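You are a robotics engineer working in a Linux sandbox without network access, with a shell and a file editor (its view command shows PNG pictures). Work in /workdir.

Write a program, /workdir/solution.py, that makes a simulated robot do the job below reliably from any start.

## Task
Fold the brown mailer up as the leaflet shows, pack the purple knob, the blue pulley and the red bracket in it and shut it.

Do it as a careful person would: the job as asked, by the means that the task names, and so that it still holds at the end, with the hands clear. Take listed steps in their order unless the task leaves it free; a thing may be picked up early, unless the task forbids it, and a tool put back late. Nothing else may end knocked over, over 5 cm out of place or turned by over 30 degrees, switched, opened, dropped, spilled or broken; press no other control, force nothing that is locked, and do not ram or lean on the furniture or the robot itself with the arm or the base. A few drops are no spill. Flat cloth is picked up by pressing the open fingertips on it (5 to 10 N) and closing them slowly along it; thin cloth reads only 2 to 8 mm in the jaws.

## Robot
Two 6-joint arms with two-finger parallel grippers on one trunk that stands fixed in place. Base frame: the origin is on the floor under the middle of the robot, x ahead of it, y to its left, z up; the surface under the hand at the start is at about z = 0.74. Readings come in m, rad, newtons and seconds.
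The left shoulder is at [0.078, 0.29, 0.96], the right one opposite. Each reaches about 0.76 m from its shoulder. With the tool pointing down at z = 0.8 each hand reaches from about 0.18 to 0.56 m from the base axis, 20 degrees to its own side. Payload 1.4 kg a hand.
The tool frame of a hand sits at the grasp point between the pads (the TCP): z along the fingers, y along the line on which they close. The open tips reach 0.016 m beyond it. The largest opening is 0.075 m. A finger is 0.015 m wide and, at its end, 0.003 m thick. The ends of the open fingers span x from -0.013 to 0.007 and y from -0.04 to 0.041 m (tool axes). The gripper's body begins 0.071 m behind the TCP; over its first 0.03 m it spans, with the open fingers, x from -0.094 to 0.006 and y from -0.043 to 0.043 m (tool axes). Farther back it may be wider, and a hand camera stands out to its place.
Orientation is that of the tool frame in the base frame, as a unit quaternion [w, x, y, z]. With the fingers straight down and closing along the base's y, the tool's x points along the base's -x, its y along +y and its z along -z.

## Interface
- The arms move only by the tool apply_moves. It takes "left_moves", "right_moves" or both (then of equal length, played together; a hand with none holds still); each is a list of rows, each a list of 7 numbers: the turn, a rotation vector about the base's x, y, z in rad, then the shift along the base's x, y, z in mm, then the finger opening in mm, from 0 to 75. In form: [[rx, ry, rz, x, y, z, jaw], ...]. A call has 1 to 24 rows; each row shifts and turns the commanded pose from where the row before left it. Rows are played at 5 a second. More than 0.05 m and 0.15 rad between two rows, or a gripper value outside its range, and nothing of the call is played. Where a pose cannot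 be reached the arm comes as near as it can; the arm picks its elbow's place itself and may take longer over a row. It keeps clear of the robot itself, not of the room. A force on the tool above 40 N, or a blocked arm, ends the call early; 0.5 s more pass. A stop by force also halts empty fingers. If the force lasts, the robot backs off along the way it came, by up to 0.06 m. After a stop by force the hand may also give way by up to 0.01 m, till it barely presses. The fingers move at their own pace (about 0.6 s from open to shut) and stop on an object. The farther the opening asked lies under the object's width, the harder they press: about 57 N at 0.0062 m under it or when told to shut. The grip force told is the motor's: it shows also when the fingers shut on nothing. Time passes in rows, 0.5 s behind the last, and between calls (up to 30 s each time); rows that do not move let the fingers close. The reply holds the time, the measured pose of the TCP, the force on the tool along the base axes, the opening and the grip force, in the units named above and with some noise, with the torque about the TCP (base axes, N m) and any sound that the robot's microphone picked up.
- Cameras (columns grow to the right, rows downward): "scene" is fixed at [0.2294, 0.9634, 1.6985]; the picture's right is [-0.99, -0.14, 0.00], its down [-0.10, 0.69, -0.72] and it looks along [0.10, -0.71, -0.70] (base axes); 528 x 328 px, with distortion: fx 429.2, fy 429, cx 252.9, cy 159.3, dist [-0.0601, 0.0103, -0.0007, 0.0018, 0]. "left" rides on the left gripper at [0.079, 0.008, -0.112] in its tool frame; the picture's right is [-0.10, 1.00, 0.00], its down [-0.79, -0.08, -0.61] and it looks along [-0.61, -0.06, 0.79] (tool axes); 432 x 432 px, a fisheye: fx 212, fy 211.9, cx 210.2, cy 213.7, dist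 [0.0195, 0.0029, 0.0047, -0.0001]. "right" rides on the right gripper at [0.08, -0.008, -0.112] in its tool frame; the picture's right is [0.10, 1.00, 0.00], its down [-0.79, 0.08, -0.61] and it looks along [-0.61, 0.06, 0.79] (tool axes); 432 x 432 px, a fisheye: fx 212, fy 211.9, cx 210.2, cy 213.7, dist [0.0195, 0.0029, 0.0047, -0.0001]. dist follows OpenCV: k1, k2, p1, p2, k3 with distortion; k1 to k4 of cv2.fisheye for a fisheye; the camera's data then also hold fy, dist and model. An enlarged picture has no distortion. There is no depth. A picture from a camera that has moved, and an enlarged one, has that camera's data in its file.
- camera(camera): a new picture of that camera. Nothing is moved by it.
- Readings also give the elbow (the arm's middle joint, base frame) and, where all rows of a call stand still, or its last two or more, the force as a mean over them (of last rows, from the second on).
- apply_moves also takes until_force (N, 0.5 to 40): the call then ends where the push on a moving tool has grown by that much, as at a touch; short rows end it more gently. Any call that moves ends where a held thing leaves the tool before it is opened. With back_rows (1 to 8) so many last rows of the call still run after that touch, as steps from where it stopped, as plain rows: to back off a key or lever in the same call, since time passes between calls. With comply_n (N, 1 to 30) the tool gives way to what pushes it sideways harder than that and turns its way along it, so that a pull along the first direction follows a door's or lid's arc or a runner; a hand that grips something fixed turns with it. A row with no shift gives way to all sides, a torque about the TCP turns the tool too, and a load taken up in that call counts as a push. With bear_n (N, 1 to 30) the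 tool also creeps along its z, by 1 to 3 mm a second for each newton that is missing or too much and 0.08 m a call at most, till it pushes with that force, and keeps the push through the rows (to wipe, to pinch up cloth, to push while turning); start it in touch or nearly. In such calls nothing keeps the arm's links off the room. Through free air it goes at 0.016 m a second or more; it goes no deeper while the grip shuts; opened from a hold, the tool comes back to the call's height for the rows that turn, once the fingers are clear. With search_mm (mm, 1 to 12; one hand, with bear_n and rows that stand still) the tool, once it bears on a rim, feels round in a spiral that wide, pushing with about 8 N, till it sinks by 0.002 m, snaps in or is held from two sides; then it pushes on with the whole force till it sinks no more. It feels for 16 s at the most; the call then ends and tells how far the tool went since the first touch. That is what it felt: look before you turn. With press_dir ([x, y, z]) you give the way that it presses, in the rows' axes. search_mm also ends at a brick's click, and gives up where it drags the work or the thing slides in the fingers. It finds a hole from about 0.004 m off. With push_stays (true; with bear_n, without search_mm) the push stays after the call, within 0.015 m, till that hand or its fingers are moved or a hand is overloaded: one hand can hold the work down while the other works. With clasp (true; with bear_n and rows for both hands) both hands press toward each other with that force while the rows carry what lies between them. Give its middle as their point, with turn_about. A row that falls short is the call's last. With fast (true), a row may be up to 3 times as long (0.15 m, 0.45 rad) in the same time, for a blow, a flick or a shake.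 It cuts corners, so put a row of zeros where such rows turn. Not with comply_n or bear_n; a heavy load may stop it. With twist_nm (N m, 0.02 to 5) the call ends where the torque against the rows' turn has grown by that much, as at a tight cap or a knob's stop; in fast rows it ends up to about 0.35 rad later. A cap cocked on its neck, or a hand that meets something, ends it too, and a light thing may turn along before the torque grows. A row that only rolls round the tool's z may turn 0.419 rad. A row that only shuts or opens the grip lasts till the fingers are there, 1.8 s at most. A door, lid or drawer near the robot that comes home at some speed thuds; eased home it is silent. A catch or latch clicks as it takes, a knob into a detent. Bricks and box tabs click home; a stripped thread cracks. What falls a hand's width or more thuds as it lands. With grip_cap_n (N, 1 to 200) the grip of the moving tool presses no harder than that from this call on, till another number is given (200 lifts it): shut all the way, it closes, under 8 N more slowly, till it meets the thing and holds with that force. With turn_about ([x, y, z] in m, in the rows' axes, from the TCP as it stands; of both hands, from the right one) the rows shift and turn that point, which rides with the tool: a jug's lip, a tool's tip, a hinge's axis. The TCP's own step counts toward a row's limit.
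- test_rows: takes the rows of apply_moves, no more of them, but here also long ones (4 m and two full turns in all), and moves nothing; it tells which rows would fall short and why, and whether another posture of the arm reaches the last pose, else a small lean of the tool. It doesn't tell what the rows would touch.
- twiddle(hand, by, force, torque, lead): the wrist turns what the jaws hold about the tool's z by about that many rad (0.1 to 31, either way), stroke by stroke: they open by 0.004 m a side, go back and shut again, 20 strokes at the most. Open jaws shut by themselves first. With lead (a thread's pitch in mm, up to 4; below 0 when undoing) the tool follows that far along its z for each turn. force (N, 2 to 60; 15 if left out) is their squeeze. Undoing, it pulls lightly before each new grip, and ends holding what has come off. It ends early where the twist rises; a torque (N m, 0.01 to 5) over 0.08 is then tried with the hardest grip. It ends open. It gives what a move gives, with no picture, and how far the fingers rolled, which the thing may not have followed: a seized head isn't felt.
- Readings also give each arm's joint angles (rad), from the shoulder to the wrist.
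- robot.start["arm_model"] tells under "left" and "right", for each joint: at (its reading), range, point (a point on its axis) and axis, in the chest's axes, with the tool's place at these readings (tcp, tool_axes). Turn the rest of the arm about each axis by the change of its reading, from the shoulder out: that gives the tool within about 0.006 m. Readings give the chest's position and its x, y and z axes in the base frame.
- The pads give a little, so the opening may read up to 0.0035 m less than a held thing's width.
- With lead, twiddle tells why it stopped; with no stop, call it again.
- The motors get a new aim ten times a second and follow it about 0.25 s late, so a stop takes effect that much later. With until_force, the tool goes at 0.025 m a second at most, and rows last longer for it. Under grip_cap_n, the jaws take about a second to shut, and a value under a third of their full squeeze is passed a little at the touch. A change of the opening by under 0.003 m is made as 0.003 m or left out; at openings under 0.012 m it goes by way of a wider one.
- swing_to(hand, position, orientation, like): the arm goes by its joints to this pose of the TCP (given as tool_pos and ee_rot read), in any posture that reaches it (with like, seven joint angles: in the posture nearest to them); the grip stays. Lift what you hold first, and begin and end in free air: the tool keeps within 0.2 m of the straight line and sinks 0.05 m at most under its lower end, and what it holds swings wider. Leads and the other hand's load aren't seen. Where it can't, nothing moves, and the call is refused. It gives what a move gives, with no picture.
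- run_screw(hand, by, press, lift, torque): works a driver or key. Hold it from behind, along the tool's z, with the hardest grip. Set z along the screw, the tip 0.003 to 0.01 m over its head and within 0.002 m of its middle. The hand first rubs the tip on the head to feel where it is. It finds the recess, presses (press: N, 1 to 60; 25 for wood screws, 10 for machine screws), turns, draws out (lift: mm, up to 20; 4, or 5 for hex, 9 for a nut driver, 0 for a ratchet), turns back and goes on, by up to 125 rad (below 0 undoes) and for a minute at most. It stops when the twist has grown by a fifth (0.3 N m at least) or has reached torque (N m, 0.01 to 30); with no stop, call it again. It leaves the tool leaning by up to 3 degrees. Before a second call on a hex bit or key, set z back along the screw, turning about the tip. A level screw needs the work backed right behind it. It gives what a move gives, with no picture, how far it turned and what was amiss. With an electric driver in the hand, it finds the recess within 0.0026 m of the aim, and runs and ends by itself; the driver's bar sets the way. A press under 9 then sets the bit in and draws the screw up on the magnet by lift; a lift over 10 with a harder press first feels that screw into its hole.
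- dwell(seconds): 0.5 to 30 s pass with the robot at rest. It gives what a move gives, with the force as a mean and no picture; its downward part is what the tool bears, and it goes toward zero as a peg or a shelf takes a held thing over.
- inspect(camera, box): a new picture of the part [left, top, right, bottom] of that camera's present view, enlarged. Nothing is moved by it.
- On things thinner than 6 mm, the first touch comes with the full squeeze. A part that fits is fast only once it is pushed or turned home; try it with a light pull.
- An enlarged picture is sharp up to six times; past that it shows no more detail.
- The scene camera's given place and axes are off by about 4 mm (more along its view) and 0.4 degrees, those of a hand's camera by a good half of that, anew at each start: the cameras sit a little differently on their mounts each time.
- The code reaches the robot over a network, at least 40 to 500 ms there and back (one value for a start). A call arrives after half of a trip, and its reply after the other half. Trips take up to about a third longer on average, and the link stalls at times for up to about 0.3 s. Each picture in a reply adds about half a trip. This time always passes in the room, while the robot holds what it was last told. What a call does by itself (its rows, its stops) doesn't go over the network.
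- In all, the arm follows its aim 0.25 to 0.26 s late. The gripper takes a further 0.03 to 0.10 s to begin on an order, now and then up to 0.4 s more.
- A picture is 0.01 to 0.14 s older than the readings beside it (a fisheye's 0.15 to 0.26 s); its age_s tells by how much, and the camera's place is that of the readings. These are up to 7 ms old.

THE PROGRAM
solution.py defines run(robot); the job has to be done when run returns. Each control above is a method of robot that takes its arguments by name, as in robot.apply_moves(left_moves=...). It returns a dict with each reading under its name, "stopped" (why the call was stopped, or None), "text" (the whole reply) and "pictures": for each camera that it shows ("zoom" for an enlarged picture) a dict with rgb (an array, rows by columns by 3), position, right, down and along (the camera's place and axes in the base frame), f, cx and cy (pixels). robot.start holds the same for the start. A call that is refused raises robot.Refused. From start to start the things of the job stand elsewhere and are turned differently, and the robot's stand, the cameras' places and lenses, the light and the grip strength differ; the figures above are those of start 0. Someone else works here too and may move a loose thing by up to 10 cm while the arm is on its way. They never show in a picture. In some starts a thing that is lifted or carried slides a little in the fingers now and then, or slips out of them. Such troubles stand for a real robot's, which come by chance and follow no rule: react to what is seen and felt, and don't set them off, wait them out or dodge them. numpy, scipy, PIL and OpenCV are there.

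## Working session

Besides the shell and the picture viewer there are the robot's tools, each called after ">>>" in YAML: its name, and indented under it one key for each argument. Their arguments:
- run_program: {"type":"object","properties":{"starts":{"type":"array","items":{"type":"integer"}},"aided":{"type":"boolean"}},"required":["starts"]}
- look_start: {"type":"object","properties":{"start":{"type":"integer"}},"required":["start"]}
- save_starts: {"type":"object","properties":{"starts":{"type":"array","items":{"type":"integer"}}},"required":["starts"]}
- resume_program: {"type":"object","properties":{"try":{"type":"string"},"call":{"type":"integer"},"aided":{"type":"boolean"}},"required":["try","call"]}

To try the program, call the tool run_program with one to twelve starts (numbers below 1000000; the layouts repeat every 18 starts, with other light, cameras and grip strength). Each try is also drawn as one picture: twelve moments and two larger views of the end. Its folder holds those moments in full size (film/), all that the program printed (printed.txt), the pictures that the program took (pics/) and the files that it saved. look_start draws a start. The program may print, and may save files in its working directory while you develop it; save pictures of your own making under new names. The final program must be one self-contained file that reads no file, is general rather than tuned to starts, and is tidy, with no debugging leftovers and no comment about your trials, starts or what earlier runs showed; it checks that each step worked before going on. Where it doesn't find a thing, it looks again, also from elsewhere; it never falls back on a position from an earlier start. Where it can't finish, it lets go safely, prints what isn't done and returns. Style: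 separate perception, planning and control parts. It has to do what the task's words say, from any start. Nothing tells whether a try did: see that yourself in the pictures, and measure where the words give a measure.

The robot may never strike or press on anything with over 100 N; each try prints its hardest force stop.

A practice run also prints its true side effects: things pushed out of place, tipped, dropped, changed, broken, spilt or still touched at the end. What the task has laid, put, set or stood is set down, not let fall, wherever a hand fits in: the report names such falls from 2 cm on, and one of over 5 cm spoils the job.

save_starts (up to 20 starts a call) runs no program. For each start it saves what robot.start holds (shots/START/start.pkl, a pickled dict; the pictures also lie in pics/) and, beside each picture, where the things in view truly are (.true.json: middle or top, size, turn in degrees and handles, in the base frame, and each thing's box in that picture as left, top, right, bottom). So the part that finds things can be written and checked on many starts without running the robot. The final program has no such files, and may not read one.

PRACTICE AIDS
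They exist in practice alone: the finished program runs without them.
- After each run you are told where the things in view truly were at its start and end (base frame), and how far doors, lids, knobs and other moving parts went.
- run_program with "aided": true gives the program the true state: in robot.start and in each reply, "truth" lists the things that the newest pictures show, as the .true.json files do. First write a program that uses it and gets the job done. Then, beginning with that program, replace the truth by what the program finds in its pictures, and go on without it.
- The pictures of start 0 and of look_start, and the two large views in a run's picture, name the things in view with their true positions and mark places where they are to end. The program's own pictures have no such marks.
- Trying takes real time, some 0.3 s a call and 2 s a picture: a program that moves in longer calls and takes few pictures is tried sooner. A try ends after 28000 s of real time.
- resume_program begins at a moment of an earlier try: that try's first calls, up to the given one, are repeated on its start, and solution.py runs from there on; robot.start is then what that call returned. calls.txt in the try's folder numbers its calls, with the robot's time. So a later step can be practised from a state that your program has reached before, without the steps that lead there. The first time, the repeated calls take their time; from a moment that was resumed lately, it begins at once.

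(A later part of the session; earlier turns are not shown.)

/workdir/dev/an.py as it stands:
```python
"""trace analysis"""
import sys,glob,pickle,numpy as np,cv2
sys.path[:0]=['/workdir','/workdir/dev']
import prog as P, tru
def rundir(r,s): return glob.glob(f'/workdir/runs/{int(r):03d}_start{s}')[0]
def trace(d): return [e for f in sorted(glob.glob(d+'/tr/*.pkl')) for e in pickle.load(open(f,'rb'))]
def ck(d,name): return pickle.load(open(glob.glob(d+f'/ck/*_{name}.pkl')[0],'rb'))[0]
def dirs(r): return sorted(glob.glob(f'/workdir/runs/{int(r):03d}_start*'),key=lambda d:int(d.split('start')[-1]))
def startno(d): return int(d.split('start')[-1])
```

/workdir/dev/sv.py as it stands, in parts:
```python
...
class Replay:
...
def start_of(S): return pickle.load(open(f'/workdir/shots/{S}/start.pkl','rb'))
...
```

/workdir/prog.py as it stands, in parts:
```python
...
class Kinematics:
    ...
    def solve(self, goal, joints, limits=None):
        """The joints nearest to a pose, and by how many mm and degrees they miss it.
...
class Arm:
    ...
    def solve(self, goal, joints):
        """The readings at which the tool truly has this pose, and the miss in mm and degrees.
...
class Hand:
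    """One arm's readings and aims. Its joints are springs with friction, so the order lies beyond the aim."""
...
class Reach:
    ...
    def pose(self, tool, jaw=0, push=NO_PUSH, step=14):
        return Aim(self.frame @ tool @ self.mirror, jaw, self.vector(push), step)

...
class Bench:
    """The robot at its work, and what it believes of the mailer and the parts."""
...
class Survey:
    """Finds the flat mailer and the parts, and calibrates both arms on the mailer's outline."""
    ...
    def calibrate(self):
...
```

```bash
cd /workdir && cat src/4_control.py src/9_job.py
```

```text
# ======================================================================================
# Control
# ======================================================================================

NO_PUSH = (0.0, 0.0, 0.0)
ROWS_PER_CALL = 24
FULL_GRIP = 200

# What a hand grips, the opening that it read and, for a part, the tool's height while it stands on the table.
Hold = namedtuple("Hold", "thing width height")
# The joints at an aim, the way in which they last turned and how far beyond them they are sent.
Order = namedtuple("Order", "joints travel lead jaw")


def down(force):
    return np.array([0.0, 0.0, -force])


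@dataclass(frozen=True)
class Aim:
    """A true pose of the tool, its opening, the force that its tip exerts and the mm per row on the way there."""
    pose: np.ndarray
    jaw: float = 0.0
    push: np.ndarray = field(default_factory=lambda: np.zeros(3))
    step: float = 30.0

    def but(self, **changes):
        return replace(self, **changes)

    def eased(self):
        return replace(self, push=np.zeros(3))

    def backed_off(self, distance, step=25):
        return Aim(self.pose @ shift(z=-distance), self.jaw, step=step)

    def rows_to(self, goal):
        needs = (np.linalg.norm(goal.pose[:3, 3] - self.pose[:3, 3]) / goal.step,
                 np.linalg.norm(turn_between(self.pose, goal.pose)) / 0.11,
                 np.linalg.norm(goal.push - self.push) / 6, abs(goal.jaw - self.jaw) / 25)
        return max(1, int(np.ceil(max(needs))))

    def towards(self, goal, share):
        return Aim(blend(self.pose, goal.pose, share), self.jaw + share * (goal.jaw - self.jaw),
                   self.push + share * (goal.push - self.push), goal.step)


def read_pose(reply, name):
    w, *axis = reply[name + "_ee_rot"]
    turn = unit(axis) * 2 * np.arctan2(np.linalg.norm(axis), w)
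    return make_pose(rotation(turn), 1000 * np.array(reply[name + "_tool_pos"]))


class Hand:
    """One arm's readings and aims. Its joints are springs with friction, so the order lies beyond the aim."""

    STIFFNESS = np.array([80, 80, 80, 10, 10, 10.0])
    FRICTION_LAG = np.radians([0.35, 0.8, 0.8, 0.6, 0.45, 0.45])
    LONGEST_LEAD = 115.0  # beyond this the robot takes the arm to be blocked

    def __init__(self, name, start):
        self.name = name
        self.side = 1 if name == "left" else -1
        self.kinematics = Kinematics(start["arm_model"][name], 1000 * np.array(start["chest position"]))
        self.arm = Arm(self.kinematics, inverse(read_pose(start, name)) @ given_pose(start["pictures"][name]))
        self.gains = grey_gains(start["pictures"][name])
        self.hold = None
        self.astray = False
        self.read(start)
        self.rest_here(self.width)

    def own(self, panel):
        """The name of this hand's panel of a pair."""
        return panel if self.side > 0 else panel + "_r"

    def own_folds(self, **angles):
        return {self.own(crease): angle for crease, angle in angles.items()}

    def read(self, reply):
        self.read_pose = read_pose(reply, self.name)
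        self.joints = self.kinematics.solve(self.read_pose, np.array(reply[self.name + "_joint angles"])[Kinematics.JOINTS])[0]
        self.width = 1000 * reply[self.name + "_grip_width"]

    def rest_here(self, jaw):
        self.commanded = self.read_pose
        self.aim = Aim(self.tool(), min(jaw, 75.0))
        self.order = Order(self.joints, np.zeros(6), np.zeros(6), self.aim.jaw)

    def tool(self):
        return self.arm.tool(self.joints)

    def tip_error(self):
        return transform(self.tool(), [0, 0, TIP]) - transform(self.aim.pose, [0, 0, TIP])

    def is_caught(self):
        """Whether something keeps the fingertips well away from their aim."""
        return np.linalg.norm(self.tip_error()) > 16

    def learn(self, camera_pose):
        misses = self.arm.learn(self.joints, camera_pose)
        self.aim = self.aim.but(pose=self.arm.tool(self.order.joints))
        return misses

    def orders(self, path):
        joints = settled = self.order.joints
        travel, orders = self.order.travel, []
        for aim in path:
            joints, miss, _ = self.arm.solve(aim.pose, joints)
            if miss > (3 if aim.step < 30 else 30):
                raise Setback(f"the {self.name} arm cannot reach its aim")
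            turning = np.abs(joints - settled) > np.radians(0.12)
            travel = np.where(turning, np.sign(joints - settled), 0.8 * travel)
            settled = np.where(turning, joints, settled)
            jacobian = self.kinematics.tip_jacobian(joints)
            spring = aim.push @ jacobian / 1000 / self.STIFFNESS
            spring *= min(1, self.LONGEST_LEAD / max(np.linalg.norm(jacobian @ spring), 1))
            orders.append(Order(joints, travel, self.FRICTION_LAG * travel + spring, aim.jaw))
        return orders

    def command(self, order):
        return self.kinematics.forward(np.clip(order.joints + order.lead, *self.kinematics.limits.T))

    def rows(self, orders, clipped=True):
        """The rows that give these orders, and the commanded pose at which they end."""
        rows, now = [], self.commanded
        for order in orders:
            pose = self.command(order)
            turn, step = turn_between(now, pose), pose[:3, 3] - now[:3, 3]
            share = 1 / max(1, np.linalg.norm(turn) / 0.148, np.linalg.norm(step) / 49.5) if clipped else 1
            now = make_pose(rotation(share * turn) @ now[:3, :3], now[:3, 3] + share * step)
            rows.append([float(number) for number in (*(share * turn), *(share * step), np.clip(order.jaw, 0, 75))])
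        return rows, now


class Driver:
    """Plays aims on the robot and takes its pictures."""

    def __init__(self, robot):
        self.robot = robot
        self.hands = (Hand("left", robot.start), Hand("right", robot.start))
        self.grip = FULL_GRIP
        self.clicks = 0

    def move(self, aims, wait=0, grip=FULL_GRIP):
        """Leads each hand through its list of aims; lists of equal length keep in step. Then waits some rows.

        A lighter grip holds only for the hands that have aims.
        """
        paths = self._paths(aims, wait)
        length, done, restarts = len(next(iter(paths.values()))), 0, 0
        orders = {hand: hand.orders(paths[hand]) if hand in paths else [hand.order] * length
                  for hand in (self.hands if grip == FULL_GRIP else paths)}
        while done < length:
            end = min(done + ROWS_PER_CALL, length)
            stop = self._play(orders, done, end, grip)["stopped"]
            row = re.search(r"row (\d+)", stop or "")
            reached = done + int(row.group(1)) if row else end
            for hand, sequence in orders.items():
                hand.order = sequence[reached - 1]
            for hand, path in paths.items():
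                hand.aim = path[reached - 1]
            if stop:
                self._after_stop(stop, restarts)
                restarts += 1
            done = reached - 1 if stop else end
            self._check_holds()

    def is_clear(self, hand, aims):
        """Whether the robot finds this way within its reach and clear of its own body."""
        try:
            orders = hand.orders(self._paths({hand: aims}, 0)[hand])
        except Setback:
            return False
        stride = -(-len(orders) // ROWS_PER_CALL)
        rows = hand.rows(orders[::-stride][::-1], clipped=False)[0]
        return "fall short" not in self.robot.test_rows(**{hand.name + "_moves": rows})["text"]

    def dwell(self, seconds):
        self._read(self.robot.dwell(seconds=seconds))
        self._check_holds()

    def restate(self, hand):
        """After a stop the robot's command is known only roughly; a swing to it, in free air, sets it exactly."""
        turn = rotation_vector(hand.commanded)
        angle = np.linalg.norm(turn)
        self._read(self.robot.swing_to(hand=hand.name, position=(hand.commanded[:3, 3] / 1000).tolist(),
                                       orientation=np.r_[np.cos(angle / 2), np.sin(angle / 2) * unit(turn)].tolist(),
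                                       like=np.insert(hand.joints, 2, 0).tolist()))
        hand.astray = False

    def picture(self, hand):
        """A picture from a hand's camera, at the camera's true pose."""
        return Picture(self.robot.camera(camera=hand.name)["pictures"][hand.name], hand.arm.camera(hand.joints), hand.gains)

    def scene_picture(self):
        return Picture(self.robot.camera(camera="scene")["pictures"]["scene"])

    @staticmethod
    def _paths(aims, wait):
        counts = {hand: [start.rows_to(goal) for start, goal in zip([hand.aim] + goals, goals)]
                  for hand, goals in aims.items()}
        if len({len(goals) for goals in aims.values()}) == 1:
            counts = dict.fromkeys(aims, np.max(list(counts.values()), 0))
        paths = {hand: [start.towards(goal, (row + 1) / count)
                        for start, goal, count in zip([hand.aim] + goals, goals, counts[hand]) for row in range(count)]
                 for hand, goals in aims.items()}
        length = max(map(len, paths.values())) + wait
        return {hand: path + path[-1:] * (length - len(path)) for hand, path in paths.items()}

    def _play(self, orders, start, end, grip):
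        """Plays some of the orders. Where their leads would seem to meet the robot, the pushes are eased."""
        for _ in range(5):
            plans = {hand: hand.rows(sequence[start:end]) for hand, sequence in orders.items()}
            moves = {hand.name + "_moves": rows for hand, (rows, _) in plans.items()}
            shortfall = re.search(r"fall short: rows? (\d+)", self.robot.test_rows(**moves)["text"])
            if not shortfall:
                break
            first = start + max(int(shortfall.group(1)) - 2, 0)
            for sequence in orders.values():
                sequence[first:] = [order._replace(lead=0.75 * order.lead) for order in sequence[first:]]
        else:
            raise Setback("an arm would meet the robot or the other arm")
        reply = self.robot.apply_moves(**moves, **({} if grip == self.grip else {"grip_cap_n": grip}))
        self.grip = grip
        for hand, (_, pose) in plans.items():
            hand.commanded = pose
        self._read(reply)
        return reply

    def _read(self, reply):
        for hand in self.hands:
            hand.read(reply)
        self.clicks += str(reply.get("heard", "")).count("click")

    def _after_stop(self, stop, restarts):
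        """Card that springs away from closing jaws stops a call too; only then does the move go on."""
        for hand in self.hands:
            hand.commanded, hand.astray = hand.read_pose, True
        if "left the tool" not in stop or restarts >= 4:
            for hand in self.hands:
                hand.rest_here(hand.aim.jaw)
            raise Setback(stop)

    def _check_holds(self):
        for hand in self.hands:
            if hand.hold and hand.width < hand.hold.width / 2:
                hand.hold = None
                raise Setback(f"the {hand.name} hand lost its hold")


# ======================================================================================
# The job
# ======================================================================================


class Job:
    """Does the steps in their order and tries a step again after a setback."""

    ATTEMPTS = 4

    def __init__(self, robot):
        self.bench = Bench(robot)
        self.layout = self.porter = self.long_walls = self.side_walls = self.lid = None
        self.done = 0

    def steps(self):
        return [("finding the mailer and the parts", self.survey), ("making room", self.make_room),
                ("folding the back wall", self.back_wall), ("folding the front wall", self.front_wall),
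                ("folding the first side", self.first_side), ("folding the second side", self.second_side),
                ("packing the parts", self.pack), ("shutting the lid", self.shut)]

    def survey(self):
        survey = Survey(self.bench)
        survey.calibrate()
        survey.find_parts()

    def plan(self):
        bench = self.bench
        self.layout = Layout(bench.hands, bench.mat, bench.box.pose)
        self.porter = Porter(bench, self.layout)
        self.long_walls = LongWalls(bench, self.layout.leader, self.layout.first)
        self.side_walls = FirstSideWall(bench, self.layout.leader), SecondSideWall(bench, self.layout.follower, self.layout.second)
        self.lid = Lid(bench, self.layout.leader)

    def make_room(self):
        bench = self.bench
        if self.porter:
            self.porter.find_dropped()
        self.plan()
        bench.move({hand: [Reach(hand, self.layout.packing).tip((-30, 230, 150), attitude(0, -20), step=40)] for hand in bench.hands})
        self.porter.clear_the_way()

    def back_wall(self):
        if self.bench.box["back"] < 25 and not near(self.bench.box.pose, self.layout.start, 25, 10):
            self.make_room()
        self.long_walls.bring_to_place()
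        self.long_walls.crease_back()

    def front_wall(self):
        self.long_walls.fold_front()

    def first_side(self):
        self.side_walls[0].fold()
        self.bench.settle(front=90, back=89)
        self.bench.settled.remove("lid")

    def second_side(self):
        self.side_walls[1].fold()

    def set_straight(self):
        """Slides the box to where it is packed and shut, unless it stands there."""
        bench, hand = self.bench, self.layout.leader
        if hand.hold or not near(bench.box.pose, self.layout.packing, 25, 7):
            slide_by_wall(bench, hand, self.layout.packing)
            bench.release(hand)

    def pack(self):
        self.set_straight()
        self.bench.look_out(self.bench.hands)
        self.porter.pack_all()

    def shut(self):
        if all(self.bench.box[flap] < 25 for flap in ("lid", "tuck", "wing", "wing_r")):
            self.set_straight()
        self.lid.close()

    def recover(self):
        """Sets down what is held, takes both hands out of the way and looks at the mailer anew."""
        try:
            self.bench.withdraw()
            if self.done:
                self.bench.take_stock()
        except (Setback, self.bench.driver.robot.Refused) as trouble:
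            print(f"While recovering: {trouble}")

    def attempt(self, name, step):
        for _ in range(self.ATTEMPTS):
            try:
                step()
                return True
            except (Setback, self.bench.driver.robot.Refused) as trouble:
                print(f"While {name}: {trouble}")
                self.recover()
        return False

    def run(self):
        steps = self.steps()
        while self.done < len(steps) and self.attempt(*steps[self.done]):
            self.done += 1
        if self.done < len(steps):
            print("Not done:", "; ".join(name for name, _ in steps[self.done:]))


def run(robot):
    Job(robot).run()
```

```bash
cd /workdir && sed -n 1,383p src/5_planning.py
```

```text
# ======================================================================================
# Planning
# ======================================================================================

PAD_MIDDLE = np.array([-1.5, 0, TIP])


def attitude(yaw, lean_u=0, lean_v=0):
    """The tool pointing down with the blade's back at this yaw, its body then leaned toward u and v."""
    return rotation(np.radians([-lean_v, lean_u, 0])) @ rot_z(yaw) @ TOOL_DOWN


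def square_attitude(yaw, lean_u=0, lean_v=0):
    """Like attitude, but at a yaw of 90 the pads stay parallel to the creases that run along v."""
    return rot_y(lean_u) @ rot_x(-lean_v) @ rot_z(yaw) @ TOOL_DOWN


def tip_pose(point, turn, jaw=0, finger=0):
    """The tool with one fingertip (0: the middle of both) over a point, its lowest corner at the point's height."""
    tip = PAD_MIDDLE + [0, finger * jaw / 2, 0]
    sides = (tip[1], tip[1] + 2.5 * finger) if finger else (-jaw / 2 - 2.5, jaw / 2 + 2.5)
    place = point - turn @ tip
    place[2] = point[2] - min((turn @ [x, y, TIP])[2] for x in (-7, 4) for y in sides)
    return make_pose(turn, place)


def behind(panel, folds, spot, turn, jaw=0, finger=0, gap=0):
    """The tool whose finger touches a panel's outer face, with the fingertip over a spot of the panel."""
    frame = panel_pose(panel, folds)
    tool = make_pose(turn, transform(frame, [*spot, 0]) - turn @ (PAD_MIDDLE + [0, finger * jaw / 2, 0]))
    points = transform(inverse(frame) @ tool, finger_points(jaw, finger))
    depth = points[in_polygon(points, PANELS[panel].outline), 2].max()
    return shift(*(-(depth + gap) * frame[:3, 2])) @ tool


def tilt(angle):
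    """The box frame with its front raised about the back crease."""
    return turn_about((BACK_U, 0, CARD / 2), (0, 1, 0), angle)


def viewing(camera, target):
    """The tool whose camera stands at one point and sees another, clear of its own fingers."""
    line = np.subtract(target, camera)
    lean = np.degrees(np.arctan2(np.hypot(line[0], line[1]), -line[2])) - 8
    turn = rot_z(np.degrees(np.arctan2(line[1], line[0]))) @ attitude(0, -lean)
    return make_pose(turn, camera - turn @ [79, 0, -112])


class Reach:
    """Makes aims for one hand from poses in a frame, as the left hand sees it."""

    def __init__(self, hand, frame):
        self.mirror = np.eye(4) if hand.side > 0 else MIRROR
        self.frame = frame @ self.mirror

    def vector(self, vector):
        return self.frame[:3, :3] @ np.asarray(vector, float)

    def local(self, pose):
        return inverse(self.frame) @ pose @ self.mirror

    def pose(self, tool, jaw=0, push=NO_PUSH, step=14):
        return Aim(self.frame @ tool @ self.mirror, jaw, self.vector(push), step)

    def tip(self, point, turn, jaw=0, finger=0, push=NO_PUSH, step=30):
        return self.pose(tip_pose(point, turn, jaw, finger), jaw, push, step)

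    def beside(self, aim, offset, step=30):
        return Aim(shift(*self.vector(offset)) @ aim.pose, aim.jaw, step=step)


class WingGrip:
    """The poses of a hand that pinches the lid's wing and so steers the lid and the back wall.

    The pads turn on the card as the wall comes up: 'twist' is the tool's turn about them.
    """

    PAD = np.array([-3, 0, 5.0])

    def __init__(self, hand):
        self.hand = hand
        self.along, self.aside = 182.0, 0.0

    def tool(self, back, wing, twist, lid=0):
        turn = rot_x(-90) @ rot_y(twist) @ TOOL_DOWN
        grip = make_pose(turn, [self.along, 120, CARD / 2] - turn @ self.PAD)
        return shift(y=self.aside) @ panel_pose("wing", {"back": back, "lid": lid, "wing": wing}) @ grip

    def aim(self, frame, back, wing, twist, lid=0, push=NO_PUSH, jaw=0, step=14):
        return Reach(self.hand, frame).pose(self.tool(back, wing, twist, lid), jaw, push, step)

    def pry(self, frame, v, z, push=NO_PUSH, step=30):
        """The outer finger's pad at the flat wing's edge."""
        return Reach(self.hand, frame).tip((197, v, z), attitude(0, -18, 8), 46, 1, push, step)

    def fork(self, frame, v, z, push=NO_PUSH, step=8):
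        """The open jaws round the wing's raised edge; the place is that of the lower fingertip."""
        turn = self.tool(0, 35, self.first_twist(frame))[:3, :3]
        return Reach(self.hand, frame).pose(make_pose(turn, [185, v, z] - turn @ (PAD_MIDDLE + [0, 25, 0])), 50, push, step)

    def pinch(self, frame):
        return self.aim(frame, 0, 35, self.first_twist(frame))

    def raising(self, room, frames, back, wing=None, lid=0):
        """The aims for this angle of the back wall in each frame, with one twist that the arm can keep in all."""
        wing = np.interp(back, [20, 45, 60, 75, 98], [35, 30, 25, 18, 10]) if wing is None else wing
        wanted = np.interp(back, [20, 45, 55, 75, 98], [-14, -5, 10, 18, 22])
        best, best_merit = None, -np.inf
        for twist in sorted(range(-35, 51, 5), key=lambda option: abs(option - wanted)):
            if 10 - 0.4 * abs(twist - wanted) > best_merit:
                aims = [self.aim(frame, back, wing, twist, lid) for frame in frames]
                merit = min(room.margin(self.hand, aims), 10) - 0.4 * abs(twist - wanted)
                if merit > best_merit:
                    best, best_merit = aims, merit
        return best

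    def first_twist(self, frame):
        """The wrist cannot point the fingers back at the robot."""
        return -14 + np.clip(self.hand.side * heading(frame) + 5, -20, 0)

    def refit(self, frame, back, wing):
        """Takes over where the pads truly sit, given the folds that the hand was sent to make."""
        true = transform(Reach(self.hand, frame).local(self.hand.tool()), self.PAD)
        planned = transform(self.tool(back, wing, 0), self.PAD)
        radii = [np.hypot(point[0] - BACK_U, point[2] - CARD / 2) for point in (true, planned)]
        self.along += np.clip(radii[0] - radii[1], -6, 6)
        self.aside += np.clip(true[1] - planned[1], -12, 12)


class FrontGrip:
    """The poses of a hand that pinches the front wall."""

    SPOT = 70

    def __init__(self, hand, v=SPOT):
        self.hand = hand
        turn = rot_y(-90) @ square_attitude(-90, 0, 22)
        self.grip = make_pose(turn, [-92, v, CARD / 2] - turn @ PAD_MIDDLE)

    def aim(self, frame, front, push=NO_PUSH, jaw=0, step=14):
        return Reach(self.hand, frame).pose(panel_pose("front", {"front": front}) @ self.grip, jaw, push, step)

    def refit(self, frame):
        """Takes over where the pads truly sit; returns the wall's angle, which is that of the pads."""
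        tool = Reach(self.hand, frame).local(self.hand.tool())
        front = np.degrees(np.arctan2(tool[0, 1], tool[2, 1]))
        self.grip = inverse(panel_pose("front", {"front": front})) @ tool
        return front


def curl_pose(outer, top, inner, lean_v, jaw=0, gap=None):
    """The tool whose inner finger leads the inner wall round, and its opening.

    With a gap, the jaws open until the other finger stands that far off the outer wall.
    """
    folds = {"outer": outer, "top": top, "inner": inner}
    turn = attitude(0, np.interp(outer + top, [60, 135], [-12, -24]), lean_v)
    for _ in range(1 if gap is None else 4):
        tool = behind("inner", folds, (-22, INNER_V + 42), turn, jaw, -1)
        if gap is not None:
            points = transform(tool, finger_points(jaw, 1))
            low = points[points[:, 2] < max(60, points[:, 2].min() + 1)]
            jaw = float(np.clip(jaw + (99.7 + gap - low[:, 1].min()) / cosd(lean_v), 0, 74))
    return tool, jaw


def cage_pose(back, lid, tuck, lean_u, depth, jaw=None):
    """The tool with one fingertip on the tuck flap, so far from its crease, and the other finger on the lid."""
    folds = {"back": back, "lid": lid, "tuck": tuck}
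    turn = square_attitude(-90, lean_u, 26)
    across = turn[:, 1] * np.sign(turn[0, 1])
    fingertip = transform(panel_pose("tuck", folds), [TUCK_U + depth, -10, 0])
    if jaw is None:
        frame = panel_pose("lid", folds)
        to_corner = transform(frame, [240, -10, 0]) - fingertip
        jaw = float(np.clip(max(to_corner @ frame[:3, 2] / (across @ frame[:3, 2]), to_corner @ across), 8, 74))
    return make_pose(turn, fingertip + across * jaw / 2 - turn @ PAD_MIDDLE), jaw


def pressing(hand, frame, u, v, turn, force):
    """The aims above a spot of the mailer, close over it, on it and pressing it; the attitude is in base axes."""
    reach = Reach(hand, shift(*transform(Reach(hand, frame).frame, (u, v, 0))))
    return [reach.tip((0, 0, 30), turn), reach.tip((0, 0, 9), turn, step=11), reach.tip((0, 0, CARD), turn, step=3.5),
            reach.tip((0, 0, CARD), turn, push=down(force))]


def pressing_lid(hand, frame):
    return pressing(hand, frame, 165, 24, attitude(0, -18, 22), 19)


def pressing_floor(hand, frame):
    """The way of holding the floor down that fits between the trunk and the rising lid."""
    return pressing(hand, frame, max(-30, 268 - frame[0, 3]), 0, attitude(-90, -12, 30), 13)


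def highest_back(helper, frame):
    """How far the back wall can rise before the lid meets the motor that stands out of the helper's wrist."""
    _, points, axes = helper.kinematics.chain(helper.joints)
    u, _, z = transform(inverse(frame) @ helper.arm.base, points[4] + np.outer((46, -46), axes[4])).T
    to_motor = np.degrees(np.arctan2(z, u - BACK_U)).min()
    return 92 if to_motor > 95 else to_motor - 13


@dataclass(frozen=True)
class Grasp:
    """How a hand stands on a part: its yaw in base axes, how far ahead of the part's middle, and its leans.

    'lean' is toward the hand's camera, 'cant' to its left.
    """
    hand: Hand
    yaw: float
    ahead: float
    lean: float
    cant: float = 0.0

    def overreach(self):
        """How far the fingertips lie ahead of the part's middle, when the leaning pads are on their spot."""
        return self.ahead + 7 * sind(self.lean)

    def aim(self, place, height, jaw=0, push=NO_PUSH, step=30):
        tip = np.r_[place[:2], TABLE + height] + self.overreach() * rot_z(self.yaw)[:, 0]
        return Aim(tip_pose(tip, rot_z(self.yaw) @ attitude(0, -self.lean, self.cant)), jaw, np.array(push), step)

    def way_from(self, start, place, height, jaw=0, step=30):
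        """The aims that lead over a place, turning the way round that the wrist can go."""
        halfway = replace(self, yaw=(heading(start.pose) + self.yaw) / 2)
        return [halfway.aim((transform(start.pose, PAD_MIDDLE) + np.r_[place[:2], 0]) / 2, height, jaw, step=step),
                self.aim(place, height, jaw, step=step)]


class Room:
    """What the arms keep clear of: the trunk, all that is not bare mat, loose parts and the open box."""

    TRUNK_FRONT, TRUNK_TOP = 160, 850
    BOX_BLOCKS = (((0, 0, 0), (66, 102, 62)), ((72, 0, 0), (24, 138, 235)))
    PACKING_LEAN, OPENING, HOVER = 28, 64, 105
    LEANS = (28, 14, 38, 0)

    def __init__(self, mat, parts=(), box=None):
        self.mat, self.parts, self.box = mat, list(parts), box

    def clearance(self, points):
        height, on_mat = points[:, 2] - TABLE, self.mat.depth(points)
        gaps = [np.maximum(on_mat, height - np.clip(70 - 0.8 * on_mat, 70, 150)),
                np.linalg.norm(np.maximum(points[:, ::2] - [self.TRUNK_FRONT, self.TRUNK_TOP], 0), axis=1) - 30]
        gaps += [np.maximum(np.linalg.norm(points[:, :2] - part[:2, 3], axis=1) - PART_RADIUS, height - PART_HEIGHT)
                 for part in self.parts]
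        if self.box is not None:
            local = transform(inverse(self.box), points)
            gaps += [(np.abs(local - middle) - half).max(1) for middle, half in self.BOX_BLOCKS]
        return np.min(gaps, 0)

    def margin(self, hand, aims):
        """The least room in mm that the arm has at these aims; a degree to a joint's limit counts as 3 mm."""
        joints, margins = np.radians([20, 20, 90, 40, 90, 0]), []
        low, high = hand.kinematics.limits.T
        for aim in aims:
            joints, miss, lean = hand.arm.solve(aim.pose, joints)
            spare = np.degrees(np.minimum(joints - low, high - joints) - Arm.LIMIT_MARGIN).min()
            axes = hand.kinematics.chain(joints)[1]
            margins += [3 * (spare - lean) - 20 * miss, self.clearance(transform(aim.pose, hand_points(aim.jaw))).min(),
                        self.clearance(np.linspace(axes[2], axes[3], 6)).min() - 35]
        return min(margins)

    def best_grasp(self, hand, place, grips, leans=LEANS, refused=()):
        """The grasp nearest to the one that packing needs that has room enough, and its margin."""
        def awkwardness(grasp):
            return 0.3 * abs(grasp.lean - self.PACKING_LEAN) + 0.04 * abs(grasp.yaw)

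        best, best_margin, best_merit = None, 0, -np.inf
        for grasp in sorted((Grasp(hand, *grip, lean) for grip in grips for lean in leans), key=awkwardness):
            if 16 - awkwardness(grasp) <= best_merit:
                break
            if grasp in refused:
                continue
            aims = [grasp.aim(place, height, self.OPENING) for height in (2, self.HOVER)]
            if self.box is not None:
                aims += [aims[1].towards(beside_box(hand, self.box), share) for share in (0.3, 0.6)]
            margin = self.margin(hand, aims)
            if min(margin, 16) - awkwardness(grasp) > best_merit:
                best, best_margin, best_merit = grasp, margin, min(margin, 16) - awkwardness(grasp)
        return best, best_margin

    def carrying_height(self, start, end):
        way = np.c_[np.linspace(start[:2], end[:2], 12), np.full(12, TABLE + 40)]
        return 40 if self.mat.depth(way).min() > 35 else 100


def within_reach(frame):
    """The frame from which the hands wait and look: the mailer's, but clear of the trunk."""
    return on_table(max(frame[0, 3], 370), frame[1, 3], np.clip(heading(frame), -5, 5))


def beside_box(hand, frame, jaw=0):
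    return Reach(hand, within_reach(frame)).tip((-25, 245, Room.HOVER), attitude(0, -Room.PACKING_LEAN), jaw)


def packing_grasp(grasp, frame, slot):
    """The grasp that fits between the walls and the lid over a slot, and the place that the part gets by it."""
    placing = replace(grasp, yaw=heading(frame), lean=Room.PACKING_LEAN, cant=-0.12 * slot[1])
    tip_u = np.clip(slot[0] + placing.overreach(), -16, 7)
    return placing, transform(frame, (tip_u - placing.overreach(), slot[1], 0))


ANY_YAW = range(-100, 101, 20)


def grips_of(part, pose):
    """The tool's yaws in base axes at which a part can be held, each with its distance ahead."""
    if part.grips is None:
        return [(yaw, 0) for yaw in ANY_YAW]
    return [((heading(pose) + yaw + 180) % 360 - 180, ahead) for yaw, ahead in part.grips]


class Layout:
    """Which hand leads, where the mailer lies for each side and for packing, and where the parts can wait."""

    FOLDING_X, PACKING_X = 395, 372
    FLAPS = prism([(u, side * v) for u, v in ((-120, 152), (-58, 222), (58, 222), (120, 152)) for side in (1, -1)], 0, 0)
    HAND_ROOM = prism(itertools.product((-130, 120), (0, 275)), 0, 0)

    def __init__(self, hands, mat, start):
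        self.hands, self.mat, self.start, self.blank = hands, mat, start, TableMap()
        for polygon in OUTLINE.polygons(Box(start)):
            self.blank.mark_hull(polygon)
        self.leader, self.follower = max(itertools.permutations(hands), key=lambda pair: self.lead_margin(*pair, start))
        self.first, self.second = (self.folding_place(hand) for hand in (self.leader, self.follower))
        self.packing = on_table(self.PACKING_X, np.clip((self.first + self.second)[1, 3] / 2, -50, 50))
        self.busy = TableMap()
        for before, after in ((start, self.first), (self.first, self.second), (self.second, self.packing)):
            for share in np.linspace(0.1, 1, 10):
                self.busy.mark_hull(transform(blend(before, after, share), self.FLAPS))
        for hand, place in ((self.leader, self.first), (self.follower, self.second)):
            self.busy.mark_hull(transform(Reach(hand, place).frame, self.HAND_ROOM))
        points = np.vstack([transform(aim.pose, hand_points(aim.jaw)) for aim in self.wing_aims(self.leader, start)])
        self.busy.mark_hull(points[points[:, 2] < TABLE + PART_HEIGHT + 10])

    @staticmethod
    def wing_aims(hand, start):
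        grip = WingGrip(hand)
        return [grip.pry(start, 146, 0), grip.fork(start, 150, 30), grip.fork(start, 143, 2), grip.pinch(start),
                grip.aim(start, 75, 18, 20)]

    def lead_margin(self, hand, helper, start):
        room = Room(self.mat)
        return min(room.margin(hand, self.wing_aims(hand, start)),
                   room.margin(helper, pressing_lid(helper, start)[:1] + pressing_floor(helper, start)[:2]) + 10)

    def folding_place(self, hand):
        """Near the robot's middle, with bare mat under both flaps and under the hand that folds a flap and its ears."""
        needed = np.array([(u, hand.side * v, 0) for u in range(-90, 121, 15) for v in range(-240, 351, 10)
                           if u <= 90 or 60 <= v <= 220])

        def cost(place):
            return np.mean(self.mat.depth(transform(place, needed)) < 5) + (place[1, 3] / 1500) ** 2 + (heading(place) / 150) ** 2

        return min((on_table(self.FOLDING_X, y, hand.side * yaw) for y in range(-180, 181, 5) for yaw in (0, 6, 12)), key=cost)

    def hand_for(self, pose):
        return self.hands[int(pose[1, 3] < self.packing[1, 3])]

    def in_the_way(self, part, pose):
        later = Room(self.mat, box=self.packing)
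        return (self.busy.depth(pose[:3, 3]) > -PART_RADIUS
                or later.best_grasp(self.hand_for(pose), pose[:3, 3], grips_of(part, pose))[1] < 0)

    def waiting_place(self, grasp, origin, others):
        """A free place near by, out of the way, where the part can be taken again; and how to set it down there."""
        hand, spots = grasp.hand, TableMap.CELLS[::2, ::2].reshape(-1, 2)
        reach = np.linalg.norm(spots - hand.kinematics.points[0, :2], axis=1)
        spots = spots[(reach < 590) & (spots[:, 0] > 210) & (hand.side * (spots[:, 1] - self.packing[1, 3]) > 170)]
        free = np.min([self.mat.depth(spots), -self.busy.depth(spots), -self.blank.depth(spots)]
                      + [np.linalg.norm(spots - other[:2, 3], axis=1) - 45 for other in others], 0) - PART_RADIUS
        merits = np.minimum(free, 15) - np.linalg.norm(spots - origin[:2], axis=1) / 40
        later, options = Room(self.mat, others, self.packing), []
        for index in np.argsort(-merits)[:40]:
            setting, margin = later.best_grasp(hand, spots[index], [(yaw, grasp.ahead) for yaw in ANY_YAW], (grasp.lean,))
            options.append((min(margin, free[index]), spots[index], setting))
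            if options[-1][0] > 10:
                break
        return max(options, key=lambda option: option[0])[1:]
```

```bash
cd /workdir && python3 dev/pt.py 73 584798 2>&1 | head -40; sed -n 150,269p src/2_models.py
```

```text
4 5s calibrate:1516 T(327,101,-8) d[-10,5,0,0,0,0] |L e1,2,-2 r0 w75.0 |R e-7,0,0 r1 w75.0
6 8s calibrate:1518 T(327,101,-8) d[-10,5,0,0,0,0] |L e-2,0,-3 r1 w75.0 |R e-2,-3,-2 r0 w75.0
10 14s calibrate:1518 T(327,101,-8) d[-10,5,0,0,0,0] |L e-2,-1,-2 r0 w75.0 |R e-2,-1,-2 r0 w75.0
14 19s calibrate:1518 T(327,101,-8) d[-10,5,0,0,0,0] |L e0,0,0 r0 w75.0 |R e0,0,-1 r0 w75.0
16 19s calibrate:1518 T(327,101,-8) d[-10,5,0,0,0,0] |L e0,0,0 r0 w75.0 |R e0,0,-1 r0 w75.0
   # 16 SETBACK Setback('the right arm cannot reach its aim')
18 23s withdraw:1454 T(327,101,-8) d[-10,5,0,0,0,0] |L e-3,2,0 r0 w75.0 |R e-1,0,0 r0 w75.0
22 28s calibrate:1516 T(327,101,-8) d[-10,5,0,0,0,0] |L e0,-1,0 r0 w75.0 |R e0,-2,0 r0 w75.0
24 31s calibrate:1518 T(327,101,-8) d[-10,5,0,0,0,0] |L e-1,1,-1 r0 w75.0 |R e0,-3,-1 r1 w75.0
28 37s calibrate:1518 T(327,101,-8) d[-10,5,0,0,0,0] |L e-1,-1,-1 r0 w75.0 |R e-1,-1,-3 r0 w75.0
32 42s calibrate:1518 T(327,101,-8) d[-10,5,0,0,0,0] |L e-1,0,0 r0 w75.0 |R e-1,-1,-2 r0 w75.0
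34 42s calibrate:1518 T(327,101,-8) d[-10,5,0,0,0,0] |L e-1,0,0 r0 w75.0 |R e-1,-1,-2 r0 w75.0
   # 34 SETBACK Setback('the right arm cannot reach its aim')
36 46s withdraw:1454 T(327,101,-8) d[-10,5,0,0,0,0] |L e-1,1,3 r0 w75.0 |R e0,-1,0 r0 w75.0
40 51s calibrate:1516 T(327,101,-8) d[-10,5,0,0,0,0] |L e1,-1,-1 r0 w75.0 |R e-2,0,0 r0 w75.0
42 54s calibrate:1518 T(327,101,-8) d[-10,5,0,0,0,0] |L e-1,1,-1 r1 w75.0 |R e-2,-1,-2 r1 w75.0
46 60s calibrate:1518 T(327,101,-8) d[-10,5,0,0,0,0] |L e-2,0,-1 r0 w75.0 |R e-2,0,-2 r0 w75.0
50 65s calibrate:1518 T(327,101,-8) d[-10,5,0,0,0,0] |L e0,2,0 r0 w75.0 |R e-1,-1,-2 r1 w75.0
52 65s calibrate:1518 T(327,101,-8) d[-10,5,0,0,0,0] |L e0,2,0 r0 w75.0 |R e-1,-1,-2 r1 w75.0
   # 52 SETBACK Setback('the right arm cannot reach its aim')
54 68s withdraw:1454 T(327,101,-8) d[-10,5,0,0,0,0] |L e0,2,0 r1 w75.0 |R e2,0,1 r0 w75.0
58 74s calibrate:1516 T(327,101,-8) d[-10,5,0,0,0,0] |L e1,-1,0 r0 w75.0 |R e-1,-1,0 r0 w75.0
60 77s calibrate:1518 T(327,101,-8) d[-10,5,0,0,0,0] |L e-2,1,-1 r0 w75.0 |R e-1,-1,-2 r0 w75.0
64 83s calibrate:1518 T(327,101,-8) d[-10,5,0,0,0,0] |L e-1,-1,-1 r0 w75.0 |R e-1,-1,-2 r1 w75.0
68 88s calibrate:1518 T(327,101,-8) d[-10,5,0,0,0,0] |L e-1,1,-1 r1 w75.0 |R e0,-2,-3 r1 w75.0
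70 88s calibrate:1518 T(327,101,-8) d[-10,5,0,0,0,0] |L e-1,1,-1 r1 w75.0 |R e0,-2,-3 r1 w75.0
   # 70 SETBACK Setback('the right arm cannot reach its aim')
72 92s withdraw:1454 T(327,101,-8) d[-10,5,0,0,0,0] |L e0,1,0 r0 w75.0 |R e0,-3,0 r0 w75.0
   # 72 STEP finding the mailer and the parts False
72 92s finding the mailer and the parts T(327,101,-8) d[-10,5,0,0,0,0]
        turn, place = np.eye(3), np.zeros(3)
        points, axes = np.empty((6, 3)), np.empty((6, 3))
        for i, angle in enumerate(joints - self.reference):
            points[i], axes[i] = turn @ self.points[i] + place, turn @ self.axes[i]
            turn = turn @ rotation(self.axes[i] * angle)
            place = points[i] - turn @ self.points[i]
        return make_pose(turn, place) @ self.tool, points, axes

    def forward(self, joints):
        return self.chain(joints)[0]

    def tip_jacobian(self, joints):
        tool, points, axes = self.chain(joints)
        return np.cross(axes, transform(tool, [0, 0, TIP]) - points).T

    def solve(self, goal, joints, limits=None):
        """The joints nearest to a pose, and by how many mm and degrees they miss it.

        At a joint's limit the fingertip keeps its place and the turn gives way.
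        """
        low, high = (self.limits if limits is None else limits).T
        joints = np.clip(joints, low, high)
        weights = np.array([1, 1, 1, 25, 25, 25.0])
        for _ in range(40):
            tool, points, axes = self.chain(joints)
            tip = transform(tool, [0, 0, TIP])
            jacobian = np.hstack([np.cross(axes, tip - points), axes]).T * weights[:, None]
            error = np.r_[transform(goal, [0, 0, TIP]) - tip, turn_between(tool, goal)] * weights
            free = np.ones(6, bool)
            for _ in range(3):
                step, columns = np.zeros(6), jacobian[:, free]
                step[free] = np.linalg.solve(columns.T @ columns + 2 * np.eye(free.sum()), columns.T @ error)
                blocked = ((joints <= low) & (step < 0)) | ((joints >= high) & (step > 0))
                if not blocked.any():
                    break
                free &= ~blocked
            size = np.abs(step).max()
            if size < 2e-5:
                break
            joints = np.clip(joints + step * min(1, 0.25 / size), low, high)
        return joints, np.linalg.norm(error[:3]), np.degrees(np.linalg.norm(error[3:]) / 25)


class Arm:
    """Maps joint readings to where the tool and its camera truly are.

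    The errors are joint offsets, a small motion of the shoulder and one of the camera on its
    mount; they are fitted to sightings of the camera's true pose. The wrist sags under gravity.
    """

    ERROR_SPREAD = np.array([0.3, 0.3, 0.4, 4, 4, 4, 20, 20, 20, 0.6, 0.6, 1.5, 2, 2, 4, 0.3, 0.3, 0.4])
    SAG_PER_NM = np.radians([0, 0.05, 0.05, 0.6, 1.4, 0])
    LINK_MASSES = np.array([1.4, 1.0, 0.45, 0.4, 0.75])
    LIMIT_MARGIN = np.radians([3, 3, 7, 3, 3, 3])
    OFFSET_DOUBT = np.radians([0, 0, 0, 2, 2, 2])

    def __init__(self, kinematics, given_mount):
        self.kinematics = kinematics
        self.given_mount = given_mount
        self.sightings = []
        self._set_errors(np.zeros(18))

    def _set_errors(self, errors):
        shoulder = shift(*self.kinematics.points[0])
        self.errors = errors
        self.base = shoulder @ small_motion(errors[6:12]) @ inverse(shoulder)
        self.mount = self.given_mount @ small_motion(errors[12:])

    def _sag(self, joints):
        tool, points, axes = self.kinematics.chain(joints)
        centres = np.vstack([(points[1:4] + points[2:5]) / 2, points[4], transform(tool, [-40, 0, -110])])
        levers = centres[None] - points[:, None]
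        torques = (levers[..., 0] * axes[:, None, 1] - levers[..., 1] * axes[:, None, 0]) * self.LINK_MASSES * 9.81e-3
        return self.SAG_PER_NM * np.triu(torques, -1).sum(1)

    def _offsets(self, joints):
        return np.radians(self.errors[:6]) + self._sag(joints)

    def tool(self, joints):
        return self.base @ self.kinematics.forward(joints + self._offsets(joints))

    def camera(self, joints):
        return self.tool(joints) @ self.mount

    def solve(self, goal, joints):
        """The readings at which the tool truly has this pose, and the miss in mm and degrees.

        A joint's range binds its reading and its true angle alike.
        """
        for _ in range(2):
            offsets = self._offsets(joints)
            limits = self.kinematics.limits + np.c_[np.maximum(offsets, self.OFFSET_DOUBT) + self.LIMIT_MARGIN,
                                                    np.minimum(offsets, -self.OFFSET_DOUBT) - self.LIMIT_MARGIN]
            true_joints, miss, lean = self.kinematics.solve(inverse(self.base) @ goal, joints + offsets, limits)
            joints = true_joints - offsets
        return joints, miss, lean

    def learn(self, joints, camera_pose):
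        """Adds a sighting and fits the errors anew; returns each sighting's remaining miss in mm."""
        self.sightings.append((joints + self._sag(joints), camera_pose))
        return self._fit()

    def forget_worst(self):
        del self.sightings[self._fit().argmax()]
        return self._fit()

    def _fit(self):
        def residuals(errors):
            self._set_errors(errors)
            misses = []
            for sagged, seen in self.sightings:
                tool, true = self.base @ self.kinematics.forward(sagged + np.radians(errors[:6])), seen @ inverse(self.mount)
                misses.append(np.r_[true[:3, 3] - tool[:3, 3], np.degrees(turn_between(tool, true)) / 0.2])
            return np.r_[np.ravel(misses), errors / self.ERROR_SPREAD]

        best = least_squares(residuals, self.errors, x_scale=self.ERROR_SPREAD, loss="soft_l1", f_scale=2)
        self._set_errors(best.x)
        return np.linalg.norm(best.fun[:-18].reshape(-1, 6), axis=1)
```

```bash
cd /workdir && cat dev/har.py | head -120; cat dev/rec.py; ls runs/073_start584798 runs/073_start584798/*/ | head -40
```

```text
"""dev harness: runs prog.py's Job with a trace and checkpoints"""
import sys,os,pickle,time,traceback,numpy as np
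sys.path[:0]=['/workdir','/workdir/dev']
import prog as P
TRACE=[]; S=dict(calls=0,t=0,chunk=0,truth=None,reply=None)
class Spy:
    def __init__(s,robot): s._r=robot; s.start=robot.start; s.Refused=robot.Refused
    def __getattr__(s,name):
        f=getattr(s._r,name)
        def call(**kw):
            S['calls']+=1; n=S['calls']
            if n<=S.get('upto',0):
                name0,kw0,r=pickle.load(open(f"{S['from']}/rec/{n:04d}.pkl",'rb'))
                assert name0==name,(n,name0,name)
                for k in kw:
                    if k.endswith('_moves') and name=='apply_moves' and (np.shape(kw[k])!=np.shape(kw0.get(k)) or np.abs(np.subtract(kw[k],kw0[k])).max()>0.3): print('replay differs at',n,where())
                kw=kw0
                if isinstance(r,str): record(n,name,kw,r); raise s.Refused(r)
            else:
                try: r=f(**kw)
                except s.Refused as e: record(n,name,kw,str(e)); note(name,'REFUSED',e); raise
            record(n,name,kw,r)
            if 't' in r: S['t']=r['t']; S['reply']=r
            if 'truth' in r: S['truth']=r['truth']
            if name=='camera': TRACE.append(dict(kind='raw',call=S['calls'],camera=kw['camera'],data=r['pictures'][kw['camera']],truth=r.get('truth')))
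            if name!='camera' and (r.get('stopped') or r.get('heard') or 'fall short' in r['text']):
                note(name,'stop',r.get('stopped'),'heard',r.get('heard'),r['text'][:400] if name=='test_rows' else '')
            return r
        return call
def record(n,name,kw,r):
    os.makedirs('rec',exist_ok=True)
    pickle.dump((name,kw,r if name=='camera' or isinstance(r,str) else {k:v for k,v in r.items() if k!='pictures'}),open(f'rec/{n:04d}.pkl','wb'))
def where():
    f=sys._getframe(2)
    while f.f_code.co_name in('move','bend','release','look_out','look','_look','_move'): f=f.f_back
    return f'{f.f_code.co_name}:{f.f_lineno}'
def note(*a): TRACE.append(dict(kind='note',call=S['calls'],t=S['t'],text=' '.join(map(str,a))))
def snap(kind,tag,b,**kw):
    r=S['reply'] or {}
    TRACE.append(dict(kind=kind,tag=tag,call=S['calls'],t=S['t'],cpu=time.process_time(),box=(b.box.pose,dict(b.box.folds)),parts=dict(b.parts),truth=S['truth'],
        hands={h.name:dict(tool=h.tool(),aim=h.aim.pose,jaw=h.aim.jaw,push=h.aim.push,width=h.width,hold=h.hold and h.hold.thing,joints=h.joints,camera=h.arm.camera(h.joints),force=r.get(h.name+'_wrist_force')) for h in b.hands},**kw))
_move0,_look0=P.Bench.move,P.Bench.look
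def _move(b,aims,*a,**k):
    tag=where()
    try: _move0(b,aims,*a,**k)
    finally: snap('move',tag,b,moved=[h.name for h in aims])
def _look(b,hands,*a,**k):
    tag=where(); guess=(b.box.pose,dict(b.box.folds))
    try: return _look0(b,hands,*a,**k)
    finally: snap('look',tag,b,guess=guess,eyes=[h.name for h in hands],fit=S.pop('fit',None))
_refit0=P.refit_box
def _refit(*a,**k):
    s=_refit0(*a,**k); f=(s.hits,s.agreement,a[2],{k:12 if k in a[4] else 5 for k in a[3]}); S['fit']=max(f,S.get('fit',f),key=lambda t:t[0]*t[1]); return s
P.Bench.move,P.Bench.look,P.refit_box=_move,_look,_refit
def flush():
    if TRACE: os.makedirs('tr',exist_ok=True); pickle.dump(TRACE,open(f"tr/{S['calls']:04d}.pkl",'wb')); TRACE.clear()
def checkpoint(job,name):
    d=job.bench.driver; r=d.robot; d.robot=None; os.makedirs('ck',exist_ok=True)
    pickle.dump((job,S['calls']),open(f"ck/{S['calls']:04d}_{name}.pkl",'wb')); d.robot=r; flush()
def go(robot,ck=None,until=None,fix=None,attempts=None,at=None):
    """at=(RUN,START,CALL): replay from the last checkpoint before CALL with recorded replies, then go on live"""
    spy=Spy(robot)
    import glob,shutil
    if at:
        d=glob.glob(f'/workdir/runs/{at[0]:03d}_*start{at[1]}')[0]; S['from']=d; S['upto']=at[2]
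        c=max(x for x in glob.glob(d+'/ck/*.pkl') if int(os.path.basename(x)[:4])<=at[2]); ck=c[len('/workdir/runs/'):]
        os.makedirs('ck',exist_ok=True); shutil.copy(c,'ck/')
    if ck:
        job,S['calls']=pickle.load(open(glob.glob(f'/workdir/runs/{ck}*')[0],'rb')); job.bench.driver.robot=spy
        if fix: fix(job)
    else: job=P.Job(spy)
    if attempts: P.Job.ATTEMPTS=attempts
    attempt0,recover0=P.Job.attempt,P.Job.recover
    class Halt(Exception): pass
    def attempt(self,name,step):
        ok=attempt0(self,name,step); note('STEP',name,ok); snap('step',name,self.bench)
        if ok:
            self.done+=1; checkpoint(self,step.__name__); self.done-=1
        if step.__name__==until: raise Halt
        return ok
    def recover(self):
        note('SETBACK',repr(sys.exc_info()[1])); flush(); return recover0(self)
    P.Job.attempt,P.Job.recover=attempt,recover
    try: job.run()
    except Halt: pass
    except Exception: note('CRASH',traceback.format_exc()); print(traceback.format_exc()[-500:])
    finally: flush(); print('t',S['t'],'calls',S['calls'],'cpu',round(time.process_time()))
import sys,pickle,glob,numpy as np
r,s,a,b=map(int,sys.argv[1:5]); d=glob.glob(f'/workdir/runs/{r:03d}_*start{s}')[0]
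for n in range(a,b+1):
    name,kw,rep=pickle.load(open(f'{d}/rec/{n:04d}.pkl','rb'))
    if name in('test_rows','camera'): continue
    if isinstance(rep,str): print(n,name,'REFUSED',rep); continue
    o={k:v for k,v in kw.items() if not k.endswith('_moves')}
    print(n,name[:5],o if name!='swing_to' else '',' | '.join(f"{h[0]} jaw{kw[h+'_moves'][-1][6] if h+'_moves' in kw else -1:.1f} w{1000*rep[h+'_grip_width']:.1f} g{rep[h+'_grip_force']:.1f} F{np.round(rep[h+'_wrist_force']).astype(int)}" for h in('left','right')),rep.get('stopped') or '',rep.get('heard') or '')
runs/073_start584798:
calls.txt
film
film.png
pics
printed.txt
rec
solution.py
tr

runs/073_start584798/film/:
00_0s.png
01_5s.png
02_14s.png
03_23s.png
04_28s.png
05_42s.png
06_46s.png
07_60s.png
08_65s.png
09_74s.png
10_83s.png
11_92s.png

runs/073_start584798/pics/:
000_left.json
000_left.png
000_right.json
000_right.png
000_scene.json
000_scene.png
001_scene.json
001_scene.png
002_left.json
002_left.png
008_left.json
008_left.png
009_right.json
009_right.png
013_left.json
```

```bash
cd /workdir && cat dev/sv.py; ls shots | tr '\n' ' ' | cut -c1-600
```

```text
"""replay the survey offline: sv.py RUN START"""
import sys,pickle,glob,numpy as np
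sys.path[:0]=['/workdir','/workdir/dev']
import prog as P, an
np.set_printoptions(precision=1,suppress=True,linewidth=200)
class Replay:
    class Refused(Exception): pass
    def __init__(s,d,start): s.d=d; s.n=0; s.start=start
    def __getattr__(s,name):
        def call(**kw):
            while True:
                s.n+=1; n0,kw0,r=pickle.load(open(f'{s.d}/rec/{s.n:04d}.pkl','rb'))
                if n0==name: return r
        return call
def start_of(S): return pickle.load(open(f'/workdir/shots/{S}/start.pkl','rb'))
if __name__=='__main__':
    d=an.rundir(sys.argv[1],sys.argv[2]); rb=Replay(d,start_of(sys.argv[2]))
    f0=P.fit_box
    def fb(*a,**k):
        s=f0(*a,**k); print('  fit',rb.n,s.hits,round(s.agreement,2),s.box.pose[:3,3],round(P.heading(s.box.pose),1)); return s
    P.fit_box=fb
    l0=P.Arm._fit
    def l(self):
        m=l0(self); print('  misses',m,self.errors); return m
    P.Arm._fit=l
    b=P.Bench(rb)
    try: P.Survey(b).calibrate()
    except P.Setback as e: print(e)
0 1 10 100 101 102 103 104 105 106 107 108 109 11 110 111 112 113 114 115 116 117 118 119 12 120 121 122 123 124 125 126 127 128 129 13 130 131 132 133 134 135 136 137 138 139 14 140 141 142 143 144 145 146 147 148 149 15 150 151 152 153 154 155 156 157 158 159 16 17 2 3 38 4 5 6 7 8 9 
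```

>>> save_starts:
  starts: [584798,898035,530601,768998]

```text
shots/584798: start.pkl, pics/000_scene.true.json, pics/000_right.true.json, pics/000_left.true.json
shots/898035: start.pkl, pics/000_scene.true.json, pics/000_right.true.json, pics/000_left.true.json
shots/530601: start.pkl, pics/000_scene.true.json, pics/000_right.true.json, pics/000_left.true.json
shots/768998: start.pkl, pics/000_scene.true.json, pics/000_right.true.json, pics/000_left.true.json
```

```bash
cd /workdir && cat > /tmp/a.py <<'E'
import sys; sys.path[:0]=['/workdir','/workdir/dev']
import sv,an,numpy as np; P=sv.P
d=an.rundir(73,584798); rb=sv.Replay(d,sv.start_of(584798))
o0=P.Hand.orders
def orders(self,path):
    try: return o0(self,path)
    except P.Setback:
        j=self.order.joints
        for a in path:
            j,m,l=self.arm.solve(a.pose,j); print(self.name,a.pose[:3,3],np.degrees(j),round(m,1),round(l,1),a.step)
        print(np.degrees(self.kinematics.limits).T, self.arm.errors)
        raise
P.Hand.orders=orders
b=P.Bench(rb)
try: P.Survey(b).calibrate()
except P.Setback as e: print(e)
E
python3 /tmp/a.py
```

```text
right [394.3 -37.2 870.4] [ 29.1  25.7 103.7  26.6  59.  -22.6] 0.0 0.0 40
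right [393.4 -34.7 870.4] [ 30.6  27.7  98.8  32.5  63.  -19.7] 0.0 0.0 40
right [392.5 -32.2 870.3] [ 32.   30.2  93.5  38.7  66.6 -16.8] 0.0 0.0 40
right [391.6 -29.7 870.3] [ 33.2  33.1  87.7  45.1  69.9 -13.8] 0.0 0.0 40
right [390.7 -27.2 870.2] [ 34.4  36.6  81.2  51.9  73.  -10.7] 0.0 0.0 40
right [389.8 -24.7 870.2] [35.4 40.6 74.1 58.9 75.7 -7.6] 0.0 0.0 40
right [388.9 -22.2 870.1] [36.3 45.3 65.9 66.5 78.1 -4.4] 0.0 0.0 40
right [388.  -19.8 870.1] [37.1 50.7 56.4 74.8 80.2 -1.2] 0.0 0.0 40
right [387.1 -17.3 870. ] [37.7 57.6 44.3 84.4 82.   2. ] 0.0 0.0 40
right [386.2 -14.8 870. ] [38.7 63.9 33.  85.  80.7 -9.1] 32.9 9.8 40
right [386.2 -14.8 870. ] [38.7 63.9 33.  85.  80.7 -9.1] 32.9 9.8 40
right [386.2 -14.8 870. ] [38.7 63.9 33.  85.  80.7 -9.1] 32.9 9.8 40
[[-148.  -88.   26.  -88.    2. -118.]
 [ 173.  118.  175.   88.  178.  118.]] [  0.   -0.    0.   -5.1   0.5   3.4  -5.9 -12.3   1.3  -0.5  -0.8   0.6   0.   -1.   -0.5  -0.    0.    0.1]
the right arm cannot reach its aim
```

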